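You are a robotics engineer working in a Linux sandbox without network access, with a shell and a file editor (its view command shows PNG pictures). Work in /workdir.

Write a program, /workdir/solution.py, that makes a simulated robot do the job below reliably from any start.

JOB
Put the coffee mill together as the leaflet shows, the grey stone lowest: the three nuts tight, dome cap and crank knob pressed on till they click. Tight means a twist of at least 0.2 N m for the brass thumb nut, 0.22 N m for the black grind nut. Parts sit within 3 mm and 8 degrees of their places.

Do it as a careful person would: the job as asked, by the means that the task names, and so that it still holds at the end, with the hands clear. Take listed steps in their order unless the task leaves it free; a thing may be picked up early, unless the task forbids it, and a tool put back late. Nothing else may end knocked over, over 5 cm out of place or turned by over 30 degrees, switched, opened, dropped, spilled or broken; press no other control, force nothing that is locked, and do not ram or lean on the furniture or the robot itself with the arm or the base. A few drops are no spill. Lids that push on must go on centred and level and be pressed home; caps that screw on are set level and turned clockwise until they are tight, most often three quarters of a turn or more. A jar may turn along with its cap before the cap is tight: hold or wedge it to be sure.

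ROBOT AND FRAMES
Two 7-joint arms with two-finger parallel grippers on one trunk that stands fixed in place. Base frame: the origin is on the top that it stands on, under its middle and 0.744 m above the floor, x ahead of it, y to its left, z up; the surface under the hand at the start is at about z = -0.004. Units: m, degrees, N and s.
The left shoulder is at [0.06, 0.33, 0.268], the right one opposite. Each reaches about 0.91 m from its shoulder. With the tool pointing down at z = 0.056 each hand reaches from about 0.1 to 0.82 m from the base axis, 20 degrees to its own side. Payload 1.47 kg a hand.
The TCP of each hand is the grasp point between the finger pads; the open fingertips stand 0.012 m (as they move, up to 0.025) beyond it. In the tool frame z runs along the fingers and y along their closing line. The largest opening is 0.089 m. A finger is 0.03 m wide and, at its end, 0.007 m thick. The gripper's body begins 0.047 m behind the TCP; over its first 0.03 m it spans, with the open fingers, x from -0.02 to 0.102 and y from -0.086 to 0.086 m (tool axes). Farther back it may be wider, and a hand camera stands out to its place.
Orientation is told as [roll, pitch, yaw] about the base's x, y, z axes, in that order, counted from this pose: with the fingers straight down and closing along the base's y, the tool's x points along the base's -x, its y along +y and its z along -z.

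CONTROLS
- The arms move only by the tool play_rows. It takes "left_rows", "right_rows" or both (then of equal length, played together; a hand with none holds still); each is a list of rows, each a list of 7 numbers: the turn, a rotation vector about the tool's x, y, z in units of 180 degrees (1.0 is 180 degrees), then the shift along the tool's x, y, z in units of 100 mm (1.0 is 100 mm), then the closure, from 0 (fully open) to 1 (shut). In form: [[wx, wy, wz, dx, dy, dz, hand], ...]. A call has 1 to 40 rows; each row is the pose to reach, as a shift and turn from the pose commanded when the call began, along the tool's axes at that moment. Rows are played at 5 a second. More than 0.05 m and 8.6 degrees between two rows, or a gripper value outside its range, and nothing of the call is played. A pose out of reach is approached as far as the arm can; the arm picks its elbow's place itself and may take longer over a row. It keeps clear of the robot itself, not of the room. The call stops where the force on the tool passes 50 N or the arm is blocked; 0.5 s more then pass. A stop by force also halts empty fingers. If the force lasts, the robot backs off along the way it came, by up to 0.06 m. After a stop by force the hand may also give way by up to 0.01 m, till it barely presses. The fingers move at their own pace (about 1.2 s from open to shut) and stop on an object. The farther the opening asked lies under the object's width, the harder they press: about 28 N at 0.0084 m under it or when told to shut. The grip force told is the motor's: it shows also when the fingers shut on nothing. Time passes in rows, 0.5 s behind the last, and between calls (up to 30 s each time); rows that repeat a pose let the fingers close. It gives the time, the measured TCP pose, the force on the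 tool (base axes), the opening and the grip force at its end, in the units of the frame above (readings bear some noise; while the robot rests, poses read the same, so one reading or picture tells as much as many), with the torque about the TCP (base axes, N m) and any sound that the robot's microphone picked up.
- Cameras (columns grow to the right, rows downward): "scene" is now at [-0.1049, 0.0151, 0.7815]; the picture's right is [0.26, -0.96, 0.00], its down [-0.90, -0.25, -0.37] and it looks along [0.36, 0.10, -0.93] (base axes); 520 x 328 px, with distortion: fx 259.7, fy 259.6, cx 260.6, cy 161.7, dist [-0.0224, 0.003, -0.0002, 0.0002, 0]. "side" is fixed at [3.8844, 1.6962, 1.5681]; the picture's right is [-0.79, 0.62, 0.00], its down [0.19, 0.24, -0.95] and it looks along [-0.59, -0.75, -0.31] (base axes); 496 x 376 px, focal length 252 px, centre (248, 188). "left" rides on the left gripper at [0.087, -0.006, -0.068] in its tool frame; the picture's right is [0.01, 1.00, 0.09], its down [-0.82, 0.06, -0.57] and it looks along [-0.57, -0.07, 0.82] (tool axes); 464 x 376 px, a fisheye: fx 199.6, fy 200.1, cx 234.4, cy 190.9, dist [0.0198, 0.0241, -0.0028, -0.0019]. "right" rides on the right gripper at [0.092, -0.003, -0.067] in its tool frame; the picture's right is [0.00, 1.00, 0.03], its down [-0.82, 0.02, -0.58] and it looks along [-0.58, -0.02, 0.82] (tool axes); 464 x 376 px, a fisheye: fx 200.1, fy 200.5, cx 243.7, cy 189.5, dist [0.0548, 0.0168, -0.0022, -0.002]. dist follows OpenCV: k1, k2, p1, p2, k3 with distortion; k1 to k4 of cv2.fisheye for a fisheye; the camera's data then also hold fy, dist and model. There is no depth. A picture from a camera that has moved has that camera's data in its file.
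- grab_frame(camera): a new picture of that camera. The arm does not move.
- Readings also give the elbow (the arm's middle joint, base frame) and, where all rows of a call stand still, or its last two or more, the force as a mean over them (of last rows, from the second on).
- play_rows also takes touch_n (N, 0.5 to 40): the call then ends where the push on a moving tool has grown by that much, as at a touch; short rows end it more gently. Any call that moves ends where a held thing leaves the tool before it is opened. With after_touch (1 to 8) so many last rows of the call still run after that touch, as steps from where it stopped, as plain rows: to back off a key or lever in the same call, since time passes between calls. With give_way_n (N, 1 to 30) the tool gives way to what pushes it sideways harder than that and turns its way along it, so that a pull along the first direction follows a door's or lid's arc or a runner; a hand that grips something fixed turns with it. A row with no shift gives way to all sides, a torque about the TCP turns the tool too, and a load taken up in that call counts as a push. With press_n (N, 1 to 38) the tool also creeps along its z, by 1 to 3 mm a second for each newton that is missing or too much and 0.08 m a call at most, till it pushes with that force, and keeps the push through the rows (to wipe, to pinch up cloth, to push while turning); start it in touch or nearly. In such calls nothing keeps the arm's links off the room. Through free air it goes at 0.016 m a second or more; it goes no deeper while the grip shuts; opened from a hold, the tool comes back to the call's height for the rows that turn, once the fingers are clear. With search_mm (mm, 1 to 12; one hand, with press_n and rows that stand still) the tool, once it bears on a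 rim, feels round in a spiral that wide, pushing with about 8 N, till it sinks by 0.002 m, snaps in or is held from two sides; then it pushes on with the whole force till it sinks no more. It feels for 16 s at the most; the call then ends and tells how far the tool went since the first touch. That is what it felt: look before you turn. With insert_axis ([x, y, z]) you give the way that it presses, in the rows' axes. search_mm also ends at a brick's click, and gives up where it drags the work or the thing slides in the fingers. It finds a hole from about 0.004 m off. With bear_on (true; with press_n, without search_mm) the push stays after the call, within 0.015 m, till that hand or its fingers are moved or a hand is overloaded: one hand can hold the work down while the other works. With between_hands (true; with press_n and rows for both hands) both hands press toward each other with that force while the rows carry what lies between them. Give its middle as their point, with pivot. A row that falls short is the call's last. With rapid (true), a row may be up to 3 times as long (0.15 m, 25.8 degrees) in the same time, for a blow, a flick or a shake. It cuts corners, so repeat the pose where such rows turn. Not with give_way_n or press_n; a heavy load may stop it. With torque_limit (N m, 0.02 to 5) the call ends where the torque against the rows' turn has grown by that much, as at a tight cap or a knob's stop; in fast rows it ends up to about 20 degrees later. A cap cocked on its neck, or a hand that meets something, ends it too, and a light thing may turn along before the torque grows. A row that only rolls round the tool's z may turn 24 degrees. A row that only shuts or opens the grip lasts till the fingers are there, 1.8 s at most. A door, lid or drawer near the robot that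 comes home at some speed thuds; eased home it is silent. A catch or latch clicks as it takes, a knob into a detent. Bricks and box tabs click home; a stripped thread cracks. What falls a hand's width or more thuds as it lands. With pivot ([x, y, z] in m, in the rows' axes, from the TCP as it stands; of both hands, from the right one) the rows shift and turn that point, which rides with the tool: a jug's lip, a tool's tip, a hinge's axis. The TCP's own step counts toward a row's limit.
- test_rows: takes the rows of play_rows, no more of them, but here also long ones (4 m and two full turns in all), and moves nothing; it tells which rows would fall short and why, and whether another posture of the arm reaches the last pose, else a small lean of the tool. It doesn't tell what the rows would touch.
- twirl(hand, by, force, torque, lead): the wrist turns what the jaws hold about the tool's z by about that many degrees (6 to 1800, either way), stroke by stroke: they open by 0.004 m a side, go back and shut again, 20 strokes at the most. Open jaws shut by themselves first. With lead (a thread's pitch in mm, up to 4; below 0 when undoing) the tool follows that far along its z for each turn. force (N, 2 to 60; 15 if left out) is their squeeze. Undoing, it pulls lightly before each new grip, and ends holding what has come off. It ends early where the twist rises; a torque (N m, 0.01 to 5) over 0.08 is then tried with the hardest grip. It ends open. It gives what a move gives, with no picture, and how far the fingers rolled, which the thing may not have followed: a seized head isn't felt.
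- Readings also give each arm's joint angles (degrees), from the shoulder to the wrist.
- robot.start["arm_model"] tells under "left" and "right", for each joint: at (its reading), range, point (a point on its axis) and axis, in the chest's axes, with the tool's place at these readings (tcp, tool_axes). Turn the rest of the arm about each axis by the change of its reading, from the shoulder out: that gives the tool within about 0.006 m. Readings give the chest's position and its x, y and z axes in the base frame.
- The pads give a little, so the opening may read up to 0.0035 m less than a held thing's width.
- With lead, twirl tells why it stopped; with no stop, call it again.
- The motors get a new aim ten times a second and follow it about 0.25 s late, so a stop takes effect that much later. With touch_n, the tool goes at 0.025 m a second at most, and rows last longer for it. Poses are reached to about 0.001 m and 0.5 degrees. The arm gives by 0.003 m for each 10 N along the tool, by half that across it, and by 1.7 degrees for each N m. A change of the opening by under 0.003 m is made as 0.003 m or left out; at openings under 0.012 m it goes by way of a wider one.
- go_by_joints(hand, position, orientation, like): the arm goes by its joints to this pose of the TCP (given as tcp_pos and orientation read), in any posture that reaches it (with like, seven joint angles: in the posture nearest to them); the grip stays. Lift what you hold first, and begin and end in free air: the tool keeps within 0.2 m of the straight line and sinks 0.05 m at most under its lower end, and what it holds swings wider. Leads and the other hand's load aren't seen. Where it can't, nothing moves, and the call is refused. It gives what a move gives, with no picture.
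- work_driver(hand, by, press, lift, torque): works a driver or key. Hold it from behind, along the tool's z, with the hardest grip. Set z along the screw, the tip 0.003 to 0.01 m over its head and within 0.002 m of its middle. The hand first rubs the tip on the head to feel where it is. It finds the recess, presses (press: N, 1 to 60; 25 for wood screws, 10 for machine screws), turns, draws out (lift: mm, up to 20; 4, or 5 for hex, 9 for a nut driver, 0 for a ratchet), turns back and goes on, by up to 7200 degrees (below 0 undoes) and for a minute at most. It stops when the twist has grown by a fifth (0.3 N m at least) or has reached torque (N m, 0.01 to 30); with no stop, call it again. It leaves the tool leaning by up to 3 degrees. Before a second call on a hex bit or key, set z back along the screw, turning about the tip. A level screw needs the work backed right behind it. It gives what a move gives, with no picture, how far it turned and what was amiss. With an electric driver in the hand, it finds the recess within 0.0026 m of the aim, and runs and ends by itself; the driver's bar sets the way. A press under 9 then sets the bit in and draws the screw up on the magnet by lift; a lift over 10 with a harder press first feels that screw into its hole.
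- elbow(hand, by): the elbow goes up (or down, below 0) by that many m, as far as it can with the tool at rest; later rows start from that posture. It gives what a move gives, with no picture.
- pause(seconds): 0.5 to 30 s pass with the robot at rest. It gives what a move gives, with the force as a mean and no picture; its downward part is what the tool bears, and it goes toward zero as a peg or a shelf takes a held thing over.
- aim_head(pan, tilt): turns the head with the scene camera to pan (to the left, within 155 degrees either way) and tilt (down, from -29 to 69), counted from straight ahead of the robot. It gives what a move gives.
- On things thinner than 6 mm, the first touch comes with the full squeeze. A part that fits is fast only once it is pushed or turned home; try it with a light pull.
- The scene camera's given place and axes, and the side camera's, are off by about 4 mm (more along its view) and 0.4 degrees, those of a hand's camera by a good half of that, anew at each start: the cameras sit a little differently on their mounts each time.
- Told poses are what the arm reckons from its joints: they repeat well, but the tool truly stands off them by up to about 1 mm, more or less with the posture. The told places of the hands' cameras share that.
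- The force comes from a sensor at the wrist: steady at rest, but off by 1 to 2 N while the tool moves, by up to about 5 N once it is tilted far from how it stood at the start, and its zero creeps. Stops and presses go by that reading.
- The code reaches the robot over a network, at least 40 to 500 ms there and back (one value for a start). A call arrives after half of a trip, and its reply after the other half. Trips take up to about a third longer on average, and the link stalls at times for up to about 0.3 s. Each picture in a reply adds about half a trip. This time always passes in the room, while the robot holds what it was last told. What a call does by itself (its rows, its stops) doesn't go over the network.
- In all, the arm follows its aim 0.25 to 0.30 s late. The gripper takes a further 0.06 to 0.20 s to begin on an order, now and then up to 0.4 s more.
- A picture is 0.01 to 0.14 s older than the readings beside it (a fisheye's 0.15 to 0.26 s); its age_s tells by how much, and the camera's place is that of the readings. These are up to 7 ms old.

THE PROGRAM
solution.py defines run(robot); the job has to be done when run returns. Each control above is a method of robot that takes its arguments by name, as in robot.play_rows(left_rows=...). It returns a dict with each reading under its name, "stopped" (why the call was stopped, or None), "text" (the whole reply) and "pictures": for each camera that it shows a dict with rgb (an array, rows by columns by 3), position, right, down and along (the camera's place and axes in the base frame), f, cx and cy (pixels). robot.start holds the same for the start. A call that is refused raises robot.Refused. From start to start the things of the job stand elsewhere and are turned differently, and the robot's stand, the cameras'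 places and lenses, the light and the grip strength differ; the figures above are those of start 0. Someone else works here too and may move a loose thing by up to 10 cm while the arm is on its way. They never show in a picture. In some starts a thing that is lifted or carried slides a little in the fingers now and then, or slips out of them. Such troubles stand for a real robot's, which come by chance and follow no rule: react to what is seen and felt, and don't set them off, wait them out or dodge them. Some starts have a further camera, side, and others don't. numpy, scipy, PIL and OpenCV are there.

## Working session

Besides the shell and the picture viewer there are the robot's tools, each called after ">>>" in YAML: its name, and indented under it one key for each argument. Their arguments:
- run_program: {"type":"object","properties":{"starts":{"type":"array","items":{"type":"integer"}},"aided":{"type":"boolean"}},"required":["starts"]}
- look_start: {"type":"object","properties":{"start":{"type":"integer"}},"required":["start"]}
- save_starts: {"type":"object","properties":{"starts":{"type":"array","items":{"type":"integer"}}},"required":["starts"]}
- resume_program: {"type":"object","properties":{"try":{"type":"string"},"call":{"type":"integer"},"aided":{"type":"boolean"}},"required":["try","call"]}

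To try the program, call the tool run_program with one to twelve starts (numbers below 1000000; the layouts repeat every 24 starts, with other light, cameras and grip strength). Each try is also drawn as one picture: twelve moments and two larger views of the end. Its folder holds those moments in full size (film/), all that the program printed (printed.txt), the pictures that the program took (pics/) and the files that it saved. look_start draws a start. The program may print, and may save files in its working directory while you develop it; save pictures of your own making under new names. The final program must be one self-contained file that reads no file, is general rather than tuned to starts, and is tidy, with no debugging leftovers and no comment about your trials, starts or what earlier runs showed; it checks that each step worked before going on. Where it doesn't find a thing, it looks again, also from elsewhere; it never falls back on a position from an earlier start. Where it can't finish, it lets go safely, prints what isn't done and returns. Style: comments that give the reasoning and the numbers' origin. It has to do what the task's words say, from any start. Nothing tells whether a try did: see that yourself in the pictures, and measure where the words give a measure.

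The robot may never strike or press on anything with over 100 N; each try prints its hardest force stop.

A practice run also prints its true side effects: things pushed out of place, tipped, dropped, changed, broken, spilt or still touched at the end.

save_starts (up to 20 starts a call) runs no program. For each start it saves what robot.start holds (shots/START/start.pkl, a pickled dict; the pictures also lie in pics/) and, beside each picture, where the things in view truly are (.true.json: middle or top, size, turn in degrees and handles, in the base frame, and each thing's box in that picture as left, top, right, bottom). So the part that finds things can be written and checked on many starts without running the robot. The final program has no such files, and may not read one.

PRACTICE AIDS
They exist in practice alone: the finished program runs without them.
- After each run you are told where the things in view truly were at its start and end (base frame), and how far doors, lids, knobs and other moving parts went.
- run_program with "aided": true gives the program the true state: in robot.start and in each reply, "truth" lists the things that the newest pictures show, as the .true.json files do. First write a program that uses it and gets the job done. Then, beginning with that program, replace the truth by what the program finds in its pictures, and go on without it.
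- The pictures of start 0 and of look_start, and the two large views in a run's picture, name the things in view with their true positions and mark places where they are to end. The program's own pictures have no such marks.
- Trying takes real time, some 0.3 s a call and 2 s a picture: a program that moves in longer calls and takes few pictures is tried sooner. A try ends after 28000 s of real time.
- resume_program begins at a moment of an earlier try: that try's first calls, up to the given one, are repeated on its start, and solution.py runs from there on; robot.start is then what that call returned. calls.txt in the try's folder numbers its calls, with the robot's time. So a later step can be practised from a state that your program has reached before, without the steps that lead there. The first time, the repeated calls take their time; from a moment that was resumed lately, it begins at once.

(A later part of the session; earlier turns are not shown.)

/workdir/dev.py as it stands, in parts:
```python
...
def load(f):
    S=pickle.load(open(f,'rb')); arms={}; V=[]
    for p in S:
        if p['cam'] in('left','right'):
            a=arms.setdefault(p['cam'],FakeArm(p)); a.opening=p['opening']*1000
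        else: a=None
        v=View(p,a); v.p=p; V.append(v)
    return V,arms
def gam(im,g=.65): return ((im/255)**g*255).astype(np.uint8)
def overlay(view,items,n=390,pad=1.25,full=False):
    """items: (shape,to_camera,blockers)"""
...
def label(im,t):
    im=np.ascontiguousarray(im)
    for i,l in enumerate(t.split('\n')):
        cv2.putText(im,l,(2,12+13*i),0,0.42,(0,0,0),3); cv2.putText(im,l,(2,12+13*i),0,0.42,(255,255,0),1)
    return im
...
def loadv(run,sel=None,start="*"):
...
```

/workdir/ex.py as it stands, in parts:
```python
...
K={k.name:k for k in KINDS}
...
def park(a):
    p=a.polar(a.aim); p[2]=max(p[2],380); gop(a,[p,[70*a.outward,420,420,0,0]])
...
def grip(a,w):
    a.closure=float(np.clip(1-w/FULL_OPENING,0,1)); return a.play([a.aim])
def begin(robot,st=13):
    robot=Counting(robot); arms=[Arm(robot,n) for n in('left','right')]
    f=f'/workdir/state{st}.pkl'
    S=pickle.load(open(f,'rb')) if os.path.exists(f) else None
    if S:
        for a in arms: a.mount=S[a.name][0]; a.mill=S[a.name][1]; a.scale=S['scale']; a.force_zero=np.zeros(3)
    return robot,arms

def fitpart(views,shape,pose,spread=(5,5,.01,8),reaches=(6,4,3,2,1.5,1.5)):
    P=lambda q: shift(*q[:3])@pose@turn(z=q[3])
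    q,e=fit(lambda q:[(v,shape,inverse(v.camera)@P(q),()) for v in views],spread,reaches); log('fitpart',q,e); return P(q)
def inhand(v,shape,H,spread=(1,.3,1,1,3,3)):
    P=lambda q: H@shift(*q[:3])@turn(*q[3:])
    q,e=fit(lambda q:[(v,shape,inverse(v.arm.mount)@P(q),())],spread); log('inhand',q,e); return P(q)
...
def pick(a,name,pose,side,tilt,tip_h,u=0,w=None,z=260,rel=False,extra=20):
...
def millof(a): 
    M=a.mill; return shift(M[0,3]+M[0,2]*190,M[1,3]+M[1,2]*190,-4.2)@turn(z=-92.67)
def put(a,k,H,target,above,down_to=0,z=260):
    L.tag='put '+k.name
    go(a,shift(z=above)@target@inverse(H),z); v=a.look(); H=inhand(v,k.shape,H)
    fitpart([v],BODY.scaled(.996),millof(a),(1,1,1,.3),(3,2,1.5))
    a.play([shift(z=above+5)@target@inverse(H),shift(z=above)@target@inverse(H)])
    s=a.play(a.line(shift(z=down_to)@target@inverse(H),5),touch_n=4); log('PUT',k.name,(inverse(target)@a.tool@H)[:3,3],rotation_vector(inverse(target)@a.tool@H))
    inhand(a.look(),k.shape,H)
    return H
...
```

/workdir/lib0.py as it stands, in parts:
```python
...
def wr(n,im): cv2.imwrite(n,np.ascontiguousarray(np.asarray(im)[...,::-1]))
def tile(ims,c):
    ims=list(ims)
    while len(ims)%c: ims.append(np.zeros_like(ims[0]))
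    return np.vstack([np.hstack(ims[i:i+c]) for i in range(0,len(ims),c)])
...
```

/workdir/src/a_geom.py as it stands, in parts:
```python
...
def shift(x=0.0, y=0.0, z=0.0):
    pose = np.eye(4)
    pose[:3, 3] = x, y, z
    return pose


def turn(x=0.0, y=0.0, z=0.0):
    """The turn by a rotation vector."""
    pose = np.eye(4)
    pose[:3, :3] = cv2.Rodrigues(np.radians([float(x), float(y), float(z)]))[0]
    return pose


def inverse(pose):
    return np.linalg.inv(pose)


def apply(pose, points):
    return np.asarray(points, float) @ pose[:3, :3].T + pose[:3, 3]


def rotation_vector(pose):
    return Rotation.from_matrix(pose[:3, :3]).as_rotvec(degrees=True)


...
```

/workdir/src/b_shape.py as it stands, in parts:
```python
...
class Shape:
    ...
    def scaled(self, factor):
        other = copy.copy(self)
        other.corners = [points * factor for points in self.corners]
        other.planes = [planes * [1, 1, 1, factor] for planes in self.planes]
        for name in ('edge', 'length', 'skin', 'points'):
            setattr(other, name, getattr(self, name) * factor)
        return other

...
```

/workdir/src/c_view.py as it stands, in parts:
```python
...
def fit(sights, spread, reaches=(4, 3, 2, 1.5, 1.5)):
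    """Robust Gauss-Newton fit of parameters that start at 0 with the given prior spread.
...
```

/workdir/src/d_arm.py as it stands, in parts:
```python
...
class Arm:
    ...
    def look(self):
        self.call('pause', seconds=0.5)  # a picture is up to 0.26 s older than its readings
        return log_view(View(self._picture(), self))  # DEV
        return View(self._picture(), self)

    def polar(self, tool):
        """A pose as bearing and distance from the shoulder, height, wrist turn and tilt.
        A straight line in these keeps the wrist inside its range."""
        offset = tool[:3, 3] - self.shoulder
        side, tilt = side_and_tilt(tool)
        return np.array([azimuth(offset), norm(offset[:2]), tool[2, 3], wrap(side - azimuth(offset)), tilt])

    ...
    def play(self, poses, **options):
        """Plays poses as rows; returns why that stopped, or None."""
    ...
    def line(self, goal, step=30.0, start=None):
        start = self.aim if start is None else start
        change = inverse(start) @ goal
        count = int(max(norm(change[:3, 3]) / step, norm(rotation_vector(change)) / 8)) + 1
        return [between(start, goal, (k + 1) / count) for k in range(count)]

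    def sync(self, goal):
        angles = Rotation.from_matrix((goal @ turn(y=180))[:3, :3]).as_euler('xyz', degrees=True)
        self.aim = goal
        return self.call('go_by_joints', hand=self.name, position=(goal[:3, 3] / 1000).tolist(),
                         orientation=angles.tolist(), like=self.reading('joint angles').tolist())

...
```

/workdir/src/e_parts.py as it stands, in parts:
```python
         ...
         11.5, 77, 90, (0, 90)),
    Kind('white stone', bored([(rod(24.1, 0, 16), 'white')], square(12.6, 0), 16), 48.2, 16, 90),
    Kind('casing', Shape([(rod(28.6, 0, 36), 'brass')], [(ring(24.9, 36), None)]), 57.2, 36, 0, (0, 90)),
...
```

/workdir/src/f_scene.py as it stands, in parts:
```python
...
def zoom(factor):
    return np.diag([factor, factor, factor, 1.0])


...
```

```bash
cd /workdir && cat > lg.sh <<'EOF'
#!/bin/bash
sed -e 's/ j\[[^]]*\]//' -e "s/{'\(left\|right\)_rows': /{/" -e 's/  */ /g' -e 's/: the force on the tool changed by as much.*got//' runs/$1*/log.txt | grep -v ' view ' | cut -c1-${2:-260}
EOF
chmod +x lg.sh; ./lg.sh 012
cat > sh.py <<'EOF'
from dev import *
import sys
run=int(sys.argv[1]); sel=eval(sys.argv[2]); sel=list(sel); crop=len(sys.argv)>3 and sys.argv[3]=='c'
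V,_=loadv(run,sel,sys.argv[4] if len(sys.argv)>4 else '*')
f=lambda im: cv2.resize(im[110:330,100:372],None,fx=1.4,fy=1.4,interpolation=cv2.INTER_CUBIC) if crop else cv2.resize(im,None,fx=.82,fy=.82,interpolation=cv2.INTER_AREA)
wr('v/a.png',tile([label(f(gam(V[i].rgb)),f"{i} {V[i].d['tag']}") for i in sel if i<len(V)],min(4,len(sel))))
EOF
python sh.py 12 'range(16)'
```

```text
 #5 t182.7 r3 go_by_joints {'position': [0.2, 0.72, 0.42], 'orientation': [-0.2, -0.2, -110.2]} p[203.3 724.3 420.1] o[ -0.2 -0.2 -110.2] w88.8 g0.1 F[ 0.5 0. -0.1] T[-0.01 0.07 0. ] 
 #6 t187.9 r6 play_rows {23} p[450.5 198.9 84.8] o[ -0.2 0.1 -96.2] w70.1 g0.0 F[0.2 0.3 0.1] T[-0.05 0.03 0. ] 
 #7 t188.8 r6 go_by_joints {'position': [0.45, 0.2, 0.08], 'orientation': [0.0, 0.0, -96.0]} p[450.6 198.8 84.3] o[ -0.2 0.1 -96.2] w70.1 g0.0 F[ 0.3 0.2 -0.1] T[-0.04 0.05 0. ] 
fitpart [ 1.3 0.71 -0.01 0.1 ] [0.04 0.04 0.01 0.07]
 #10 t190.9 r8 play_rows {1} p[452.5 199.9 69.2] o[ -0.3 0.1 -96.2] w70.1 g0.1 F[ 0.5 -0.2 0. ] T[0.01 0.07 0. ] 
 #11 t193.3 r9 play_rows {9, 'touch_n': 5} p[452.4 199.4 29.4] o[ -0.2 0.1 -96.2] w70.1 g0.0 F[ 0.4 0.5 -0.1] T[-0.08 0.06 -0.01] 
fitpart [ 0.07 0.14 -0.01 0.01] [0.03 0.04 0.01 0.06]
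 #14 t196.6 r12 play_rows {1} p[452.2 199.2 29.6] o[ -0.2 0.1 -95.8] w55.6 g27.9 F[0.1 0.3 0.5] T[-0.03 0.08 0. ] 
H [-27.51 0.02 33.77]
inhand [-0.39 0.73 -0.4 0.09 0.03 -0.09] [0.07 0.13 0.07 0.07 0.17 0.06]
 #17 t199.3 r16 play_rows {4} p[452. 199.3 89.5] o[ -0.2 0.1 -95.7] w55.6 g27.0 F[ 0.2 0.9 -0.6] T[-0.13 0.04 0. ] 
inhand [-0.43 0.98 -0.5 0.23 0.15 -0.08] [0.07 0.12 0.07 0.07 0.17 0.07]
 #20 t209.3 r24 play_rows {40} p[229.5 91.2 259.8] o[0. 0.5 4.9] w55.6 g27.7 F[ 0.3 0.2 -0.8] T[-0.02 0.06 0. ] 
 #21 t211.1 r26 play_rows {6} p[223. 91.4 78.5] o[ 0. 0.5 -2.5] w55.6 g27.5 F[0. 0.2 0. ] T[-0.03 0.01 0. ] 
 #24 t215.9 r31 play_rows {15, 'touch_n': 3} p[222.6 90.7 42.4] o[-0.4 0.4 -2.5] w55.6 g27.4 F[ 0.6 0.2 -0.1] T[0. 0.02 0. ] stopped in row 14 (left hand)
floor [ 0.02 -86.21 4.14]
 #25 t216.9 r32 play_rows {2} p[223.1 90.1 41.7] o[-0.3 0. -2.2] w55.6 g27.3 F[-1.1 0.4 4.1] T[ 0.12 -0.21 0.05] 
 #28 t221.1 r36 play_rows {11, 'touch_n': 6} p[277. 88.1 40.3] o[-0.3 0.4 -2.4] w55.6 g27.3 F[0.2 0.2 0.4] T[ 0.01 -0.03 0.01] 
in [ -0.03 -31.75 2.04]
 #31 t223.6 r38 play_rows {1} p[276.8 87.9 39.1] o[-0.4 0.4 -2.4] w69.6 g0.0 F[0.3 0.1 0. ] T[-0.03 0.03 0. ] 
 #32 t224.6 r39 play_rows {2} p[218.1 91.6 39.6] o[-0.3 0.3 -2.4] w69.6 g0.0 F[ 0.3 -0.1 -0.2] T[ 0.02 0.05 -0.02] 
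 #33 t226.4 r40 play_rows {1} p[218.9 91. 39.5] o[-0.4 0.3 -2.5] w0.0 g22.2 F[ 0.5 0.2 -0.1] T[-0.04 0.08 0. ] 
 #36 t231.4 r44 play_rows {16, 'touch_n': 10} p[264.2 89.5 39. ] o[-0.2 0.7 -2.8] w0.0 g22.2 F[-0.8 -0.1 -0.2] T[-0.03 0.07 -0.01] stopped in row 15 (left hand)
home [ -0.45 -72.85 35.2 ]
 #39 t233.6 r46 play_rows {1} p[238.5 90.3 48. ] o[-0.2 0.3 -2.6] w0.0 g21.8 F[ 0.7 0.3 -0.2] T[-0.04 0.11 -0.01] 
 #40 t235.0 r47 play_rows {3} p[238.7 90.2 108.6] o[-0.3 0.5 -2.6] w86.4 g0.0 F[ 0.4 0.1 -0.1] T[-0.03 0.08 0. ] 
 #43 t244.3 r53 play_rows {37} p[370.9 254.6 76.9] o[ -0.1 -33.3 -160.1] w67.9 g0.1 F[ 0.5 0.5 -0.2] T[-0.07 0.1 0.01] 
 #44 t245.2 r53 go_by_joints {'position': [0.37, 0.25, 0.08], 'orientation': [0.0, -33.0, -160.0]} p[370.9 254.5 77.5] o[ -0.1 -33.1 -160.2] w67.9 g0.1 F[ 0.3 0.3 -0.1] T[-0.05 0.04 0.02] 
fitpart [ 2.12 -0.04 -0. -0.15] [0.05 0.04 0.01 1.14]
 #47 t247.3 r55 play_rows {1} p[373.3 254.8 61.6] o[ -0.1 -33.2 -160.2] w67.9 g0.0 F[ 0.3 0.2 -0.1] T[-0.04 0.06 0.01] 
 #48 t249.6 r56 play_rows {8, 'touch_n': 5} p[373.5 254.5 21.7] o[ 0. -33.1 -160.2] w67.9 g0.2 F[ 0.6 0.5 -0.1] T[-0.07 0.08 0.02] 
fitpart [ 1.56 1. -0.01 -0.73] [0.1 0.09 0.01 2.23]
 #51 t252.9 r59 play_rows {1} p[374.5 254.3 23.8] o[ 0.1 -33. -160.2] w46.8 g27.2 F[0.2 0.2 5.1] T[0.01 0.05 0.04] 
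H [ 7.64 -0.84 28.44]
inhand [-0.9 0.27 -0.4 -0.44 0. 0.18] [0.22 0.21 0.06 0.13 0.15 2.25]
 #54 t255.7 r62 play_rows {4} p[373. 254.3 82.2] o[ 0.1 -32.9 -160.3] w46.8 g27.3 F[ 0.2 0.5 -1.1] T[-0.08 0.06 0.03] 
inhand [-1.16 1.16 -0.48 -0.19 -0.02 0.52] [0.18 0.19 0.05 0.12 0.14 2.18]
0 [ -41.93 375.04 84.26 -107.52 33.17]
1 [-40.83 388.43 84.26 -18.62 33.17]
2 [-38.81 381.5 84.26 69.36 33.17]
3 [-39.85 367.85 84.26 160.4 33.17]
 #57 t259.8 r66 play_rows {11} p[357.3 90.5 224.3] o[ 0.2 -33.3 -149.6] w46.8 g27.3 F[ 0.4 0.1 -0.8] T[-0.02 0.06 -0.01] 
inhand [-0.4 0.56 -0.15 0.07 0.08 -0.41] [0.16 0.17 0.05 0.12 0.14 2.11]
fitpart [ 1.47 -0.22 -0.98 0.13] [0.06 0.04 0.09 0.04]
 #60 t262.1 r69 play_rows {2} p[357.5 91. 224.5] o[ 0.1 -33.3 -149.1] w46.8 g27.0 F[ 0.5 0.4 -0.7] T[-0.05 0.06 0. ] 
 #61 t268.6 r74 play_rows {29, 'touch_n': 4} p[358.5 91. 83.6] o[ 0.2 -33.2 -149.1] w46.8 g27.4 F[3.1 0.2 0.4] T[-0.05 0.02 -0.01] 
PUT grey stone [-0.38 -0.76 -0.8 ] [-0. 0.24 0.05]
inhand [ 0.24 -0.05 0.04 -0.24 -0.28 1.59] [0.29 0.26 0.07 0.14 0.17 2.61]
```

View /workdir/v/a.png

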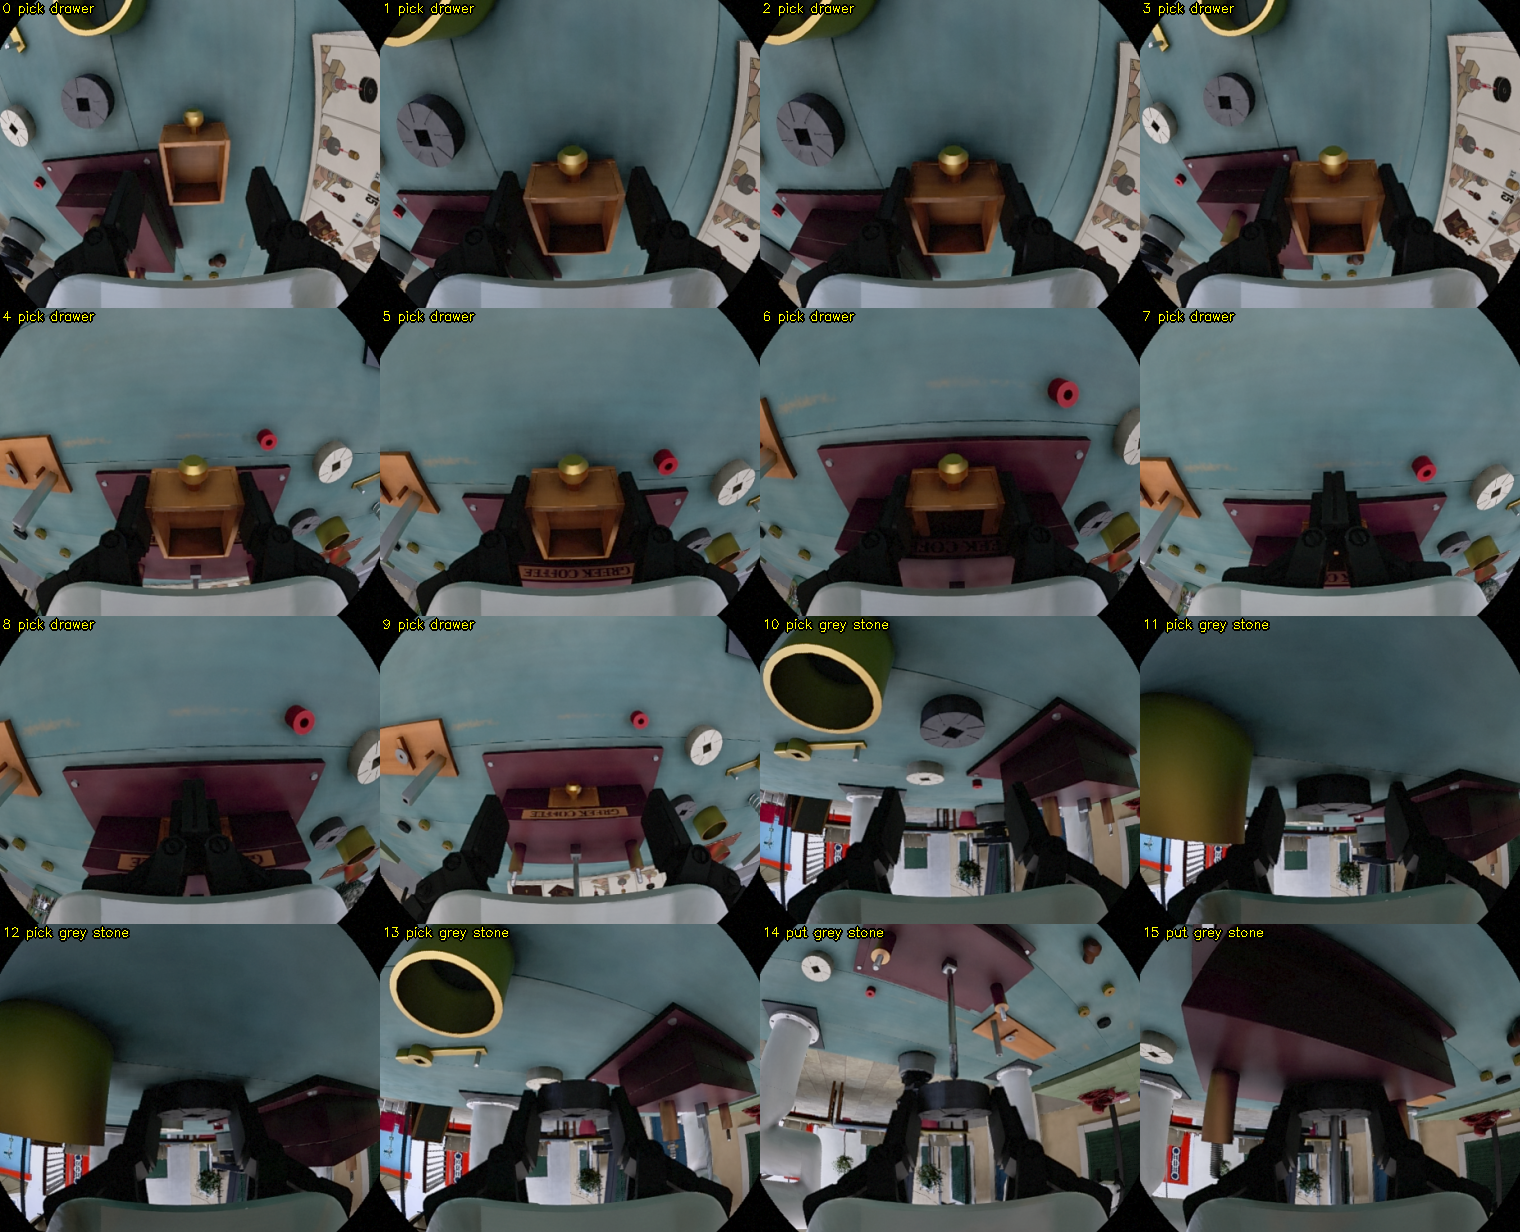

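```bash
cd /workdir && cat > t7.py <<'EOF'
from dev import *
from ex import *
V,arms=loadv(9); W,a2=loadv(12)
for v in W: v.arm=arms['left']
A=[arms['left'],arms['right']]
M=shift(347.9,85.5,-4.2)@turn(z=-92.7)
def cal(views,ss):
    def posed(q):
        poses={}
        for arm,own in zip(A,np.split(q[5:],2)):
            arm.mount=arm.told_mount@shift(*own[:3])@turn(*own[3:6]); poses[arm]=M@shift(*q[:3]+own[6:9])@turn(*own[9:]+UP*q[3])
        return poses
    def sights(q):
        P=posed(q); return [(v,BODY,inverse(v.camera)@P[v.arm]@zoom(.996+q[4]),()) for v in views]
    q,e=fit(sights,[5,5,5,2,ss]+([3,3,4]+[.3]*3+[.6]*3+[.1]*3)*2,(7,5,4,3,2,1.5,1.5,1.5,1.5)); P=posed(q)
    print(q[:4],'%.4f'%(q[4]+.996)); 
    for a in A: print(a.name,(a.mount-a.told_mount)[:3,3],rotation_vector(inverse(a.told_mount)@a.mount),apply(P[a],[0,0,192*(.996+q[4])]),rotation_vector(P[a]))
    return P
cal(V,.02); cal(V+[W[i] for i in (0,3,4,9,10,13,14)],.02); P=cal(V,1e-6)
pickle.dump({'scale':.996,**{a.name:(a.mount,P[a]) for a in A}},open('/workdir/state13.pkl','wb'))
k=K['drawer'].scaled(.996)
p=fitpart([W[0]],k.shape,shift(449,181,-4.2)@turn(z=174)@shift(y=10)); p=fitpart([W[1]],k.shape,p); H=inverse(W[2].tool)@p
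for i in range(2,7): inhand(W[i],k.shape,H,(1,1,1,4,2,2))
k=K['grey stone'].scaled(.996)
for i in (0,1,3,10,11): fitpart([W[i]],k.shape,shift(362,251,-4.2)@turn(z=77))
wr('v/a.png',tile([overlay(v,[(BODY,inverse(v.camera)@P[v.arm]@zoom(.996),())],500) for v in (V[8],V[9],V[12],V[13],W[9],W[14])],3))
EOF
python t7.py
```

```text
[-0.07  0.47 -3.47  0.02] 1.0088
left [-1.15 -2.34  7.64] [-0.11  0.05  0.13] [348.12  85.1  185.99] [  0.26  -0.07 -92.68]
right [-0.05 -0.7   0.7 ] [-0.13  0.16  0.18] [347.97  85.2  185.98] [  0.07   0.11 -92.67]
[-0.03  0.45 -0.63  0.08] 0.9960
left [-2.17 -2.33  8.13] [-0.1   0.08  0.05] [348.23  85.17 186.4 ] [  0.2   -0.08 -92.58]
right [-1.13 -0.74  1.53] [-0.13  0.16  0.18] [347.99  85.21 186.38] [  0.07   0.12 -92.66]
[-0.07  0.46 -0.64  0.02] 0.9960
left [-2.21 -2.33  8.42] [-0.11  0.05  0.13] [348.11  85.11 186.4 ] [  0.26  -0.07 -92.69]
right [-1.13 -0.74  1.53] [-0.13  0.16  0.18] [347.99  85.2  186.38] [  0.07   0.11 -92.67]
fitpart [ 0.66  0.31 -0.01  0.18] [0.04 0.04 0.01 0.08]
fitpart [ 0.31  0.61 -0.01 -0.01] [0.05 0.05 0.01 0.07]
inhand [-0.15  1.86 -1.25  0.13 -0.06 -0.11] [0.07 0.15 0.08 0.08 0.17 0.06]
inhand [-0.19  2.15 -1.36  0.32  0.06 -0.09] [0.07 0.13 0.07 0.08 0.17 0.07]
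inhand [ 0.15  1.44 -2.85 -2.04 -0.37 -0.4 ] [0.09 0.14 0.1  0.08 0.19 0.09]
inhand [-0.15  1.52 -2.69 -1.82  0.1  -0.15] [0.09 0.14 0.09 0.09 0.2  0.08]
inhand [-0.18  1.6  -1.87 -0.69 -0.09  0.05] [0.13 0.16 0.13 0.11 0.21 0.12]
fitpart [ 1.3   0.4  -0.   -0.69] [0.05 0.05 0.01 1.09]
fitpart [ 1.86  0.53 -0.01 -0.29] [0.04 0.04 0.01 0.99]
fitpart [ 1.54  0.66 -0.   -0.92] [0.05 0.05 0.01 1.13]
fitpart [ 0.9   0.14 -0.   -0.24] [0.05 0.04 0.01 1.17]
fitpart [ 2.67  0.82 -0.01  0.68] [0.1  0.1  0.01 3.27]
```

View /workdir/v/a.png

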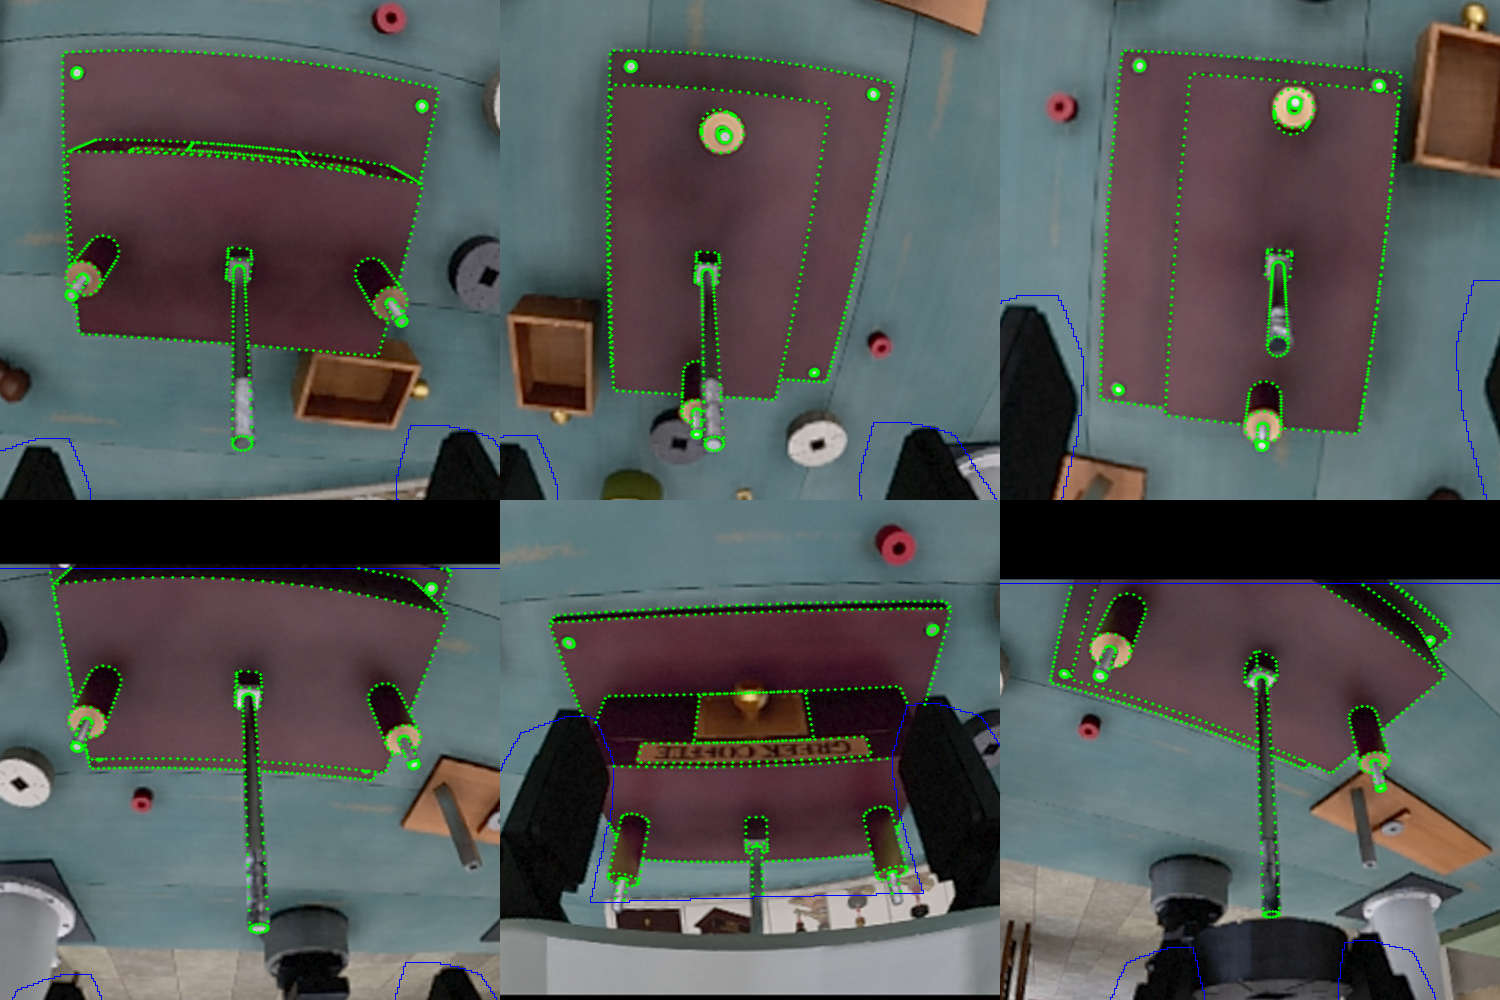

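```bash
cd /workdir && python - <<'EOF'
from ex import *
S=pickle.load(open('state13.pkl','rb'))
for n,d in(('left',1.1),('right',.5)): S[n]=(shift(z=-d)@S[n][0],shift(z=d)@S[n][1])
pickle.dump(S,open('state13.pkl','wb'))
EOF
cat >> ex.py <<'EOF'
def release(a,extra=10,up=150):
    grip(a,a.opening+extra); a.play(a.line(shift(z=up)@a.aim,20)); a.look()
def best(a,M,z,H,period=90,want=0):
    return min([M@shift(z=z*.996)@turn(z=n) for n in range(0,360,period)],key=lambda t:abs(a.polar(t@inverse(H))[3]-want))
EOF
cat > solution.py <<'EOF'
import sys; sys.path.insert(0,'/workdir')
from ex import *
def run(robot):
    robot,arms=begin(robot); a,b=arms; M=millof(a)
    release(a); park(a); b.sync(b.aim)
    H,k=pick(b,'sleeve',shift(242,-75,3.8)@turn(z=142),-90,0,57,rel=True)
    H=put(b,k,H,best(b,millof(b),76,H),122,-1); release(b,up=70); park(b); a.sync(a.aim)
    H,k=pick(a,'white stone',shift(251,250,-4.2)@turn(z=-66),115,33,1.5,10)
    H=put(a,k,H,best(a,M,76,H,want=38),122,-1); release(a,up=130)
    H,k=pick(a,'casing',shift(406,327,-4.2),-10,33,15,10)
    H=put(a,k,H,best(a,M,60,H,5,want=38),138,-1); release(a,up=130)
    H,k=pick(a,'hopper',shift(548,433,-4.2)@turn(z=-83),90,0,24,rel=True)
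    H=put(a,k,H,best(a,M,96,H,180),102,-1); release(a,up=100)
EOF
tail -1 runs/012_start13/calls.txt
```

```text
171 269.8 s grab_frame
```

>>> resume_program:
  try: "012_start13"
  call: 171

```text
start 13: the program crashed; ended at 334 s after 42 calls; force stops 0; side effects: none; picture: runs/013_start13/film.png
truly, at the start (base frame, m): grounds drawer middle [0.449, 0.181, 0.012], turned 174.0 degrees; grey bed stone middle [0.362, 0.251, 0.004], turned 77.0 degrees; white runner stone middle [0.251, 0.25, 0.004], turned -66.0 degrees; square drive sleeve middle [0.242, -0.075, 0.042], turned 142.0 degrees; stone casing middle [0.406, 0.327, 0.014], turned -112.0 degrees; copper hopper middle [0.548, 0.433, 0.014], turned -83.0 degrees; feed worm middle [0.379, 0.443, 0.02], turned 173.0 degrees; mill crank middle [0.291, 0.379, 0.006], turned -77.0 degrees; thrust washer middle [0.224, -0.138, 0.013], turned -83.0 degrees; red spacer middle [0.219, 0.16, 0.002], turned -18.0 degrees; brass thumb nut middle [0.38, -0.213, 0.003], turned 147.0 degrees; brass thumb nut middle [0.448, -0.195, 0.003], turned 64.0 degrees; black grind nut middle [0.398, -0.304, 0.002], turned -38.0 degrees; dome cap middle [0.609, -0.18, 0.004], turned -12.0 degrees; crank knob middle [0.46, -0.083, 0.009], turned -127.0 degrees; leaflet middle [0.685, 0.098, 0.123], turned -81.0 degrees
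truly, at the end (base frame, m): grounds drawer middle [0.308, 0.087, 0.02], turned -92.0 degrees; grey bed stone middle [0.348, 0.085, 0.063], turned 86.0 degrees; white runner stone middle [0.251, 0.25, 0.004], turned -66.0 degrees; square drive sleeve middle [0.348, 0.085, 0.11], turned 179.0 degrees; stone casing middle [0.406, 0.327, 0.014], turned -112.0 degrees; copper hopper middle [0.548, 0.433, 0.014], turned -83.0 degrees; mill crank middle [0.291, 0.379, 0.006], turned -77.0 degrees; thrust washer middle [0.224, -0.138, 0.013], turned -83.0 degrees; red spacer middle [0.219, 0.16, 0.002], turned -18.0 degrees; brass thumb nut middle [0.38, -0.213, 0.003], turned 147.0 degrees; brass thumb nut middle [0.448, -0.195, 0.003], turned 64.0 degrees; black grind nut middle [0.398, -0.304, 0.002], turned -38.0 degrees; crank knob middle [0.46, -0.083, 0.009], turned -127.0 degrees
Traceback (most recent call last):
  File "solution.py", line 8, in run
    H,k=pick(a,'white stone',shift(251,250,-4.2)@turn(z=-66),115,33,1.5,10)
        ~~~~^^^^^^^^^^^^^^^^^^^^^^^^^^^^^^^^^^^^^^^^^^^^^^^^^^^^^^^^^^^^^^^
  File "/workdir/ex.py", line 50, in pick
    a.play([shift(z=40)@G(pose)]); a.play(a.line(G(pose),5),touch_n=5)
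    ~~~~~~^^^^^^^^^^^^^^^^^^^^^^^
  File "/workdir/src/d_arm.py", line 103, in play
    stopped = self.call('play_rows', **{f'{self.name}_rows': np.array(rows).tolist()}, **options)
  File "/workdir/src/d_arm.py", line 49, in call
    self.reply = getattr(self.robot, control)(**arguments)
                 ~~~~~~~~~~~~~~~~~~~~~~~~~~~~^^^^^^^^^^^^^
  File "/workdir/src/devlog.py", line 13, in g
    L.calls+=1; r=f(**k); L.truth=r.get('truth'); return r
                  ~^^^^^
Refused: row 1 steps farther than a row can; nothing moved
```

```bash
cd /workdir && ./lg.sh 013 | grep -e touch -e '^[a-zA-Z]' | cut -c1-200; tail -1 runs/013_start13/calls.txt; python sh.py 13 '[1,3,5,6,8,12,13,14,15,19,20,21,22,25,27,28]'
```

```text
fitpart [ 0.72 0.41 0. -1.03] [0.12 0.12 0.01 1.46]
 #16 t295.2 r17 play_rows {9, 'touch_n': 5} p[242.8 -74.7 85.5] o[ -0.1 -0.2 -129.2] w30.7 g0.0 F[ 0.1 -0.1 -0.4] T[0. 0.01 0.02] 
fitpart [-0.28 0.18 0. -1.39] [0.1 0.1 0.01 1.05]
H [-0.14 -0.49 82. ]
inhand [ 0.11 -0.21 0.3 -0.8 -0.18 0.18] [0.27 0.24 0.46 0.31 0.23 1.83]
inhand [ 0.1 -0.08 0.81 -0.29 -0.13 0.46] [0.25 0.23 0.46 0.31 0.21 1.8 ]
inhand [ 0.01 -0.29 -0.43 -0.6 -0.01 -0.62] [0.29 0.25 0.47 0.36 0.24 1.98]
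fitpart [ 0.72 0.11 -1.02 0.07] [0.06 0.07 0.22 0.05]
 #29 t312.5 r35 play_rows {25, 'touch_n': 4} p[348.3 86.2 153.1] o[ 0.2 -1. -91.3] w12.0 g28.0 F[-0.3 -0.4 2. ] T[-0.08 0.01 0.01] 
PUT sleeve [-0.47 0.18 -0. ] [ 0. 0.08 -0.01]
inhand [ 0.29 -0.43 -0.11 -0.78 -0.23 0.38] [0.28 0.25 0.5 0.35 0.25 1.93]
fitpart [ 1.67 1.33 -0. 0.15] [0.06 0.06 0.01 1.42]
212 333.4 s grab_frame
```

View /workdir/v/a.png

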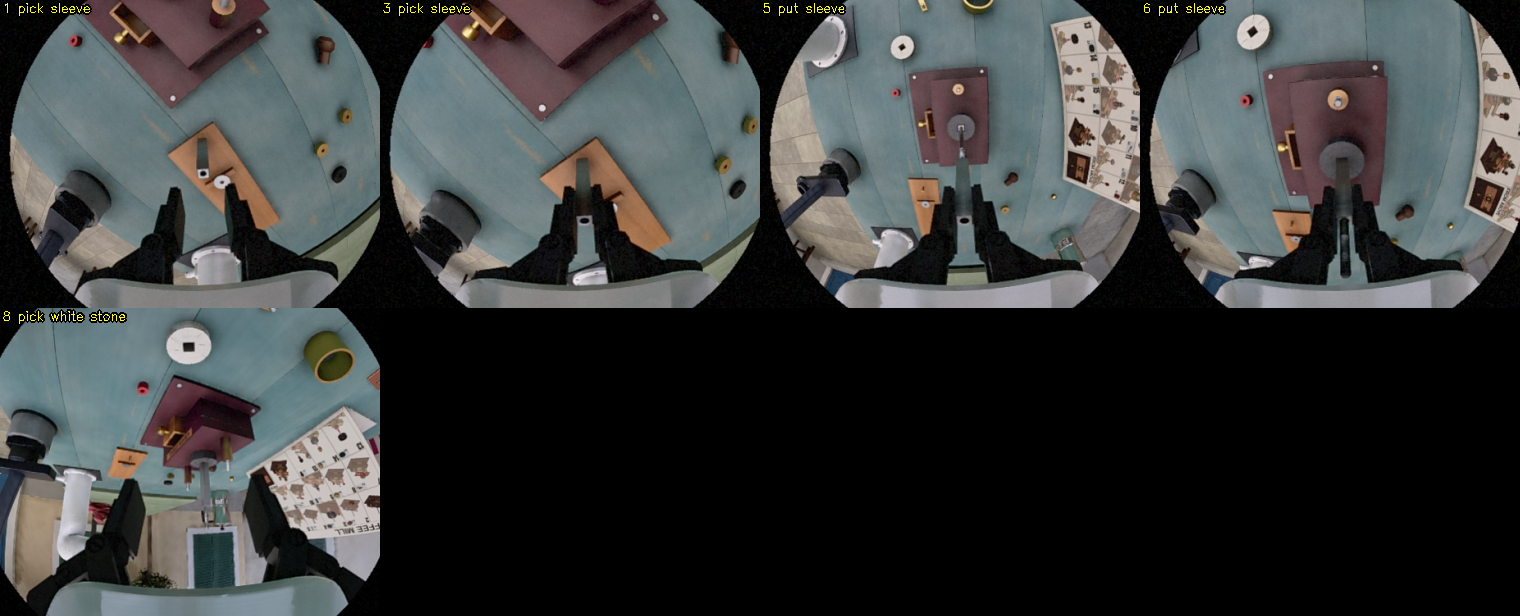

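```bash
cd /workdir && grep -v view runs/013_start13/log.txt | sed -n '1,6p;24,40p' | cut -c1-420; python sh.py 13 '[0,7]'
```

```text
   #5 t273.8 r4 play_rows {'left_rows': 1} p[357.7  91.3  97. ] o[   0.1  -33.1 -149.3] w57.1 g0.1 F[ 0.2 -0.1 -0.2] T[-0.02  0.03 -0.01] j[16, 9, 8, 130, 29, 63, 37] 
   #6 t276.0 r6 play_rows {'left_rows': 8} p[357.9  91.5 247.2] o[   0.1  -33.  -149.2] w57.1 g0.1 F[ 0.4  0.1 -0.2] T[-0.04  0.05 -0.01] j[15, -4, 8, 120, 26, 86, 46] 
   #9 t282.7 r10 play_rows {'left_rows': 24} p[200.4 723.9 420.7] o[   0.     0.1 -109.7] w57.1 g0.0 F[ 0.4  0.5 -0.5] T[-0.1   0.06 -0.02] j[-28, -12, -36, 95, -7, 94, 6] 
   #10 t283.6 r10 go_by_joints {'position': [0.2, -0.72, 0.42], 'orientation': [-0.1, 0.2, 110.1]} p[ 203.5 -723.4  421.6] o[ -0.1   0.2 110.1] w88.8 g0.1 F[ 0.3  0.2 -0.2] T[-0.04  0.05 -0.01] j[-45, -10, -22, 95, -4, 94, 3] 
   #11 t289.8 r13 play_rows {'right_rows': 28} p[241.5 -74.9 141.4] o[   0.    -0.2 -128.1] w30.7 g0.0 F[-0.1  0.2 -0.1] T[-0.02 -0.02  0.01] j[16, -30, 39, 154, 23, 52, -16] 
   #12 t290.6 r14 go_by_joints {'position': [0.24, -0.07, 0.14], 'orientation': [0.0, 0.0, -128.0]} p[241.8 -75.3 141.4] o[   0.     0.  -128.2] w30.7 g0.0 F[ 0.1  0.3 -0.2] T[-0.05  0.01  0.01] j[16, -30, 39, 154, 23, 52, -16] 
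   #33 t316.5 r38 play_rows {'right_rows': 4} p[347.6  86.5 222.4] o[  0.2  -0.9 -91.3] w22.3 g0.0 F[-0.4  0.2 -0.4] T[-0.04 -0.06 -0.01] j[18, 10, 40, 108, -8, 65, -28] 
   #36 t324.8 r43 play_rows {'right_rows': 32} p[ 202.8 -724.2  419.3] o[ -0.2  -0.1 110.2] w22.3 g0.0 F[ 0.3 -0.1 -0.6] T[-0.01  0.06  0.  ] j[-42, -10, -24, 95, -4, 94, 3] 
   #37 t325.9 r43 go_by_joints {'position': [0.2, 0.72, 0.42], 'orientation': [0.0, -0.0, -110.0]} p[203.6 725.  420.1] o[  -0.1    0.  -109.8] w57.1 g0.0 F[0.3 0.2 0.2] T[-0.03  0.03  0.  ] j[-28, -11, -36, 94, -7, 94, 6] 
   #38 t331.3 r46 play_rows {'left_rows': 24} p[246.9 258.9 180.3] o[  0.1 -32.9 -65. ] w67.9 g0.0 F[0.4 0.1 0. ] T[-0.01  0.04 -0.03] j[-22, -84, 3, 181, 36, 82, 89] left hand out of reach, approached as far as the arm can: row 22 (row 22: the arm would meet the robot's body; short by 0.03 m and 0.0 degrees)
   #39 t332.2 r47 go_by_joints {'position': [0.25, 0.26, 0.18], 'orientation': [0.1, -32.9, -65.0]} p[246.9 258.9 180.7] o[  0.1 -32.9 -65. ] w67.9 g0.0 F[ 0.5  0.1 -0.1] T[-0.02  0.05 -0.04] j[-21, -84, 3, 181, 36, 82, 89] 
fitpart [ 1.67  1.33 -0.    0.15] [0.06 0.06 0.01 1.42]
```

View /workdir/runs/013_start13/film.png

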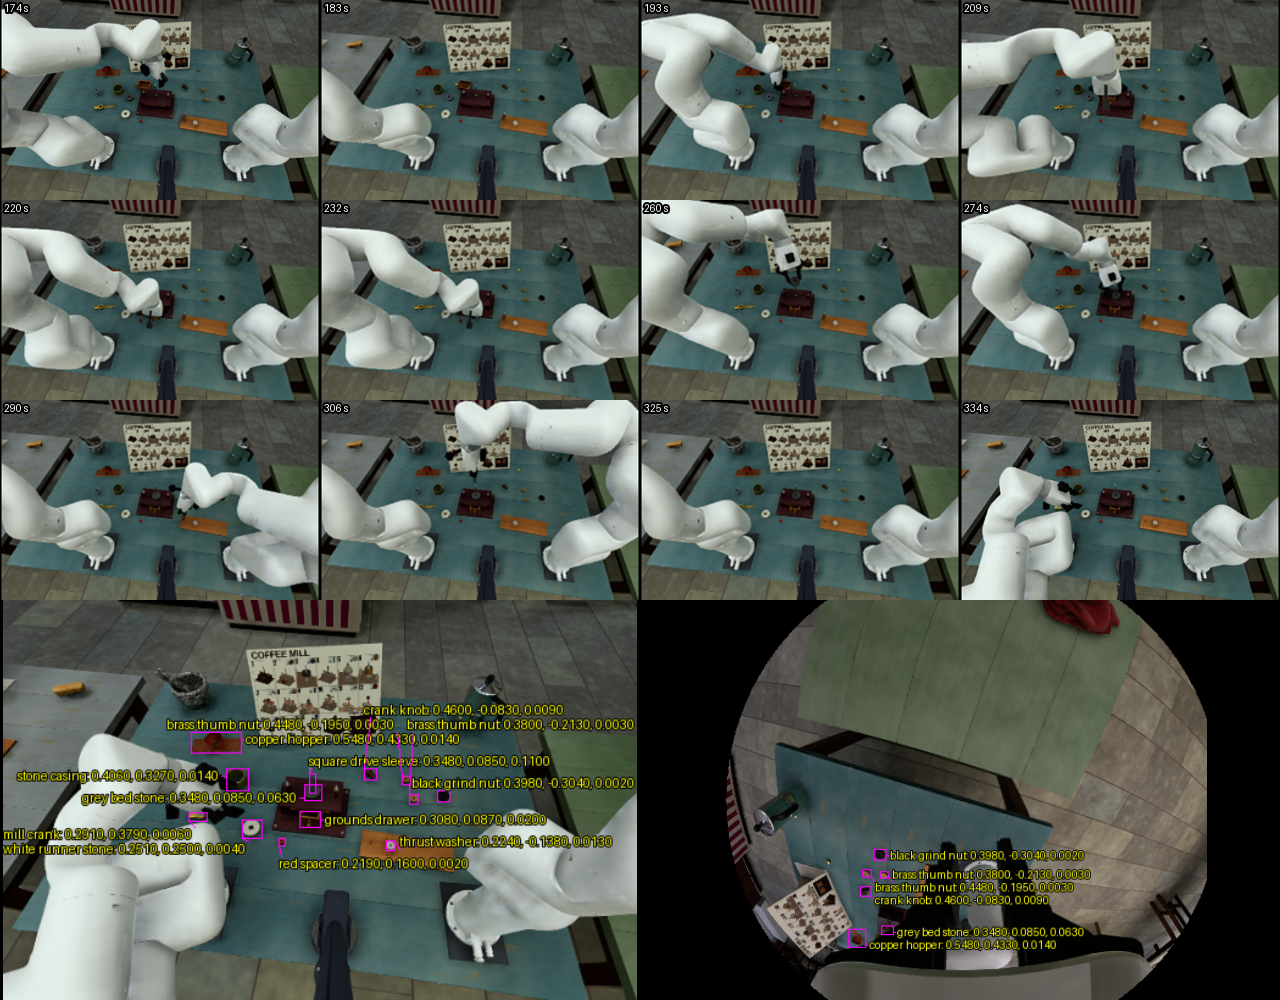

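```bash
cd /workdir && sed -i 's/turn(z=-66),115,33/turn(z=-66),-5,33/' solution.py
```

```text
(no output)
```

>>> resume_program:
  try: "012_start13"
  call: 171

```text
start 13: the program ran to its end; ended at 430 s after 112 calls; force stops 0; side effects: none; picture: runs/014_start13/film.png
truly, at the start (base frame, m): grounds drawer middle [0.449, 0.181, 0.012], turned 174.0 degrees; grey bed stone middle [0.362, 0.251, 0.004], turned 77.0 degrees; white runner stone middle [0.251, 0.25, 0.004], turned -66.0 degrees; square drive sleeve middle [0.242, -0.075, 0.042], turned 142.0 degrees; stone casing middle [0.406, 0.327, 0.014], turned -112.0 degrees; copper hopper middle [0.548, 0.433, 0.014], turned -83.0 degrees; feed worm middle [0.379, 0.443, 0.02], turned 173.0 degrees; mill crank middle [0.291, 0.379, 0.006], turned -77.0 degrees; thrust washer middle [0.224, -0.138, 0.013], turned -83.0 degrees; red spacer middle [0.219, 0.16, 0.002], turned -18.0 degrees; brass thumb nut middle [0.38, -0.213, 0.003], turned 147.0 degrees; brass thumb nut middle [0.448, -0.195, 0.003], turned 64.0 degrees; black grind nut middle [0.398, -0.304, 0.002], turned -38.0 degrees; dome cap middle [0.609, -0.18, 0.004], turned -12.0 degrees; crank knob middle [0.46, -0.083, 0.009], turned -127.0 degrees; leaflet middle [0.685, 0.098, 0.123], turned -81.0 degrees
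truly, at the end (base frame, m): grounds drawer middle [0.308, 0.087, 0.02], turned -92.0 degrees; white runner stone middle [0.348, 0.086, 0.079], turned -90.0 degrees; square drive sleeve middle [0.348, 0.085, 0.11], turned 180.0 degrees; stone casing middle [0.348, 0.085, 0.073], turned -102.0 degrees; copper hopper middle [0.348, 0.085, 0.109], turned -93.0 degrees; feed worm middle [0.379, 0.443, 0.02], turned 173.0 degrees; mill crank middle [0.291, 0.379, 0.006], turned -77.0 degrees; thrust washer middle [0.224, -0.138, 0.013], turned -83.0 degrees; red spacer middle [0.219, 0.16, 0.002], turned -18.0 degrees; brass thumb nut middle [0.38, -0.213, 0.003], turned 147.0 degrees; brass thumb nut middle [0.448, -0.195, 0.003], turned 64.0 degrees; black grind nut middle [0.398, -0.304, 0.002], turned -38.0 degrees; crank knob middle [0.46, -0.083, 0.009], turned -127.0 degrees; leaflet middle [0.685, 0.098, 0.123], turned -81.0 degrees; parts board middle [0.219, -0.184, 0.009], turned -96.0 degrees
```

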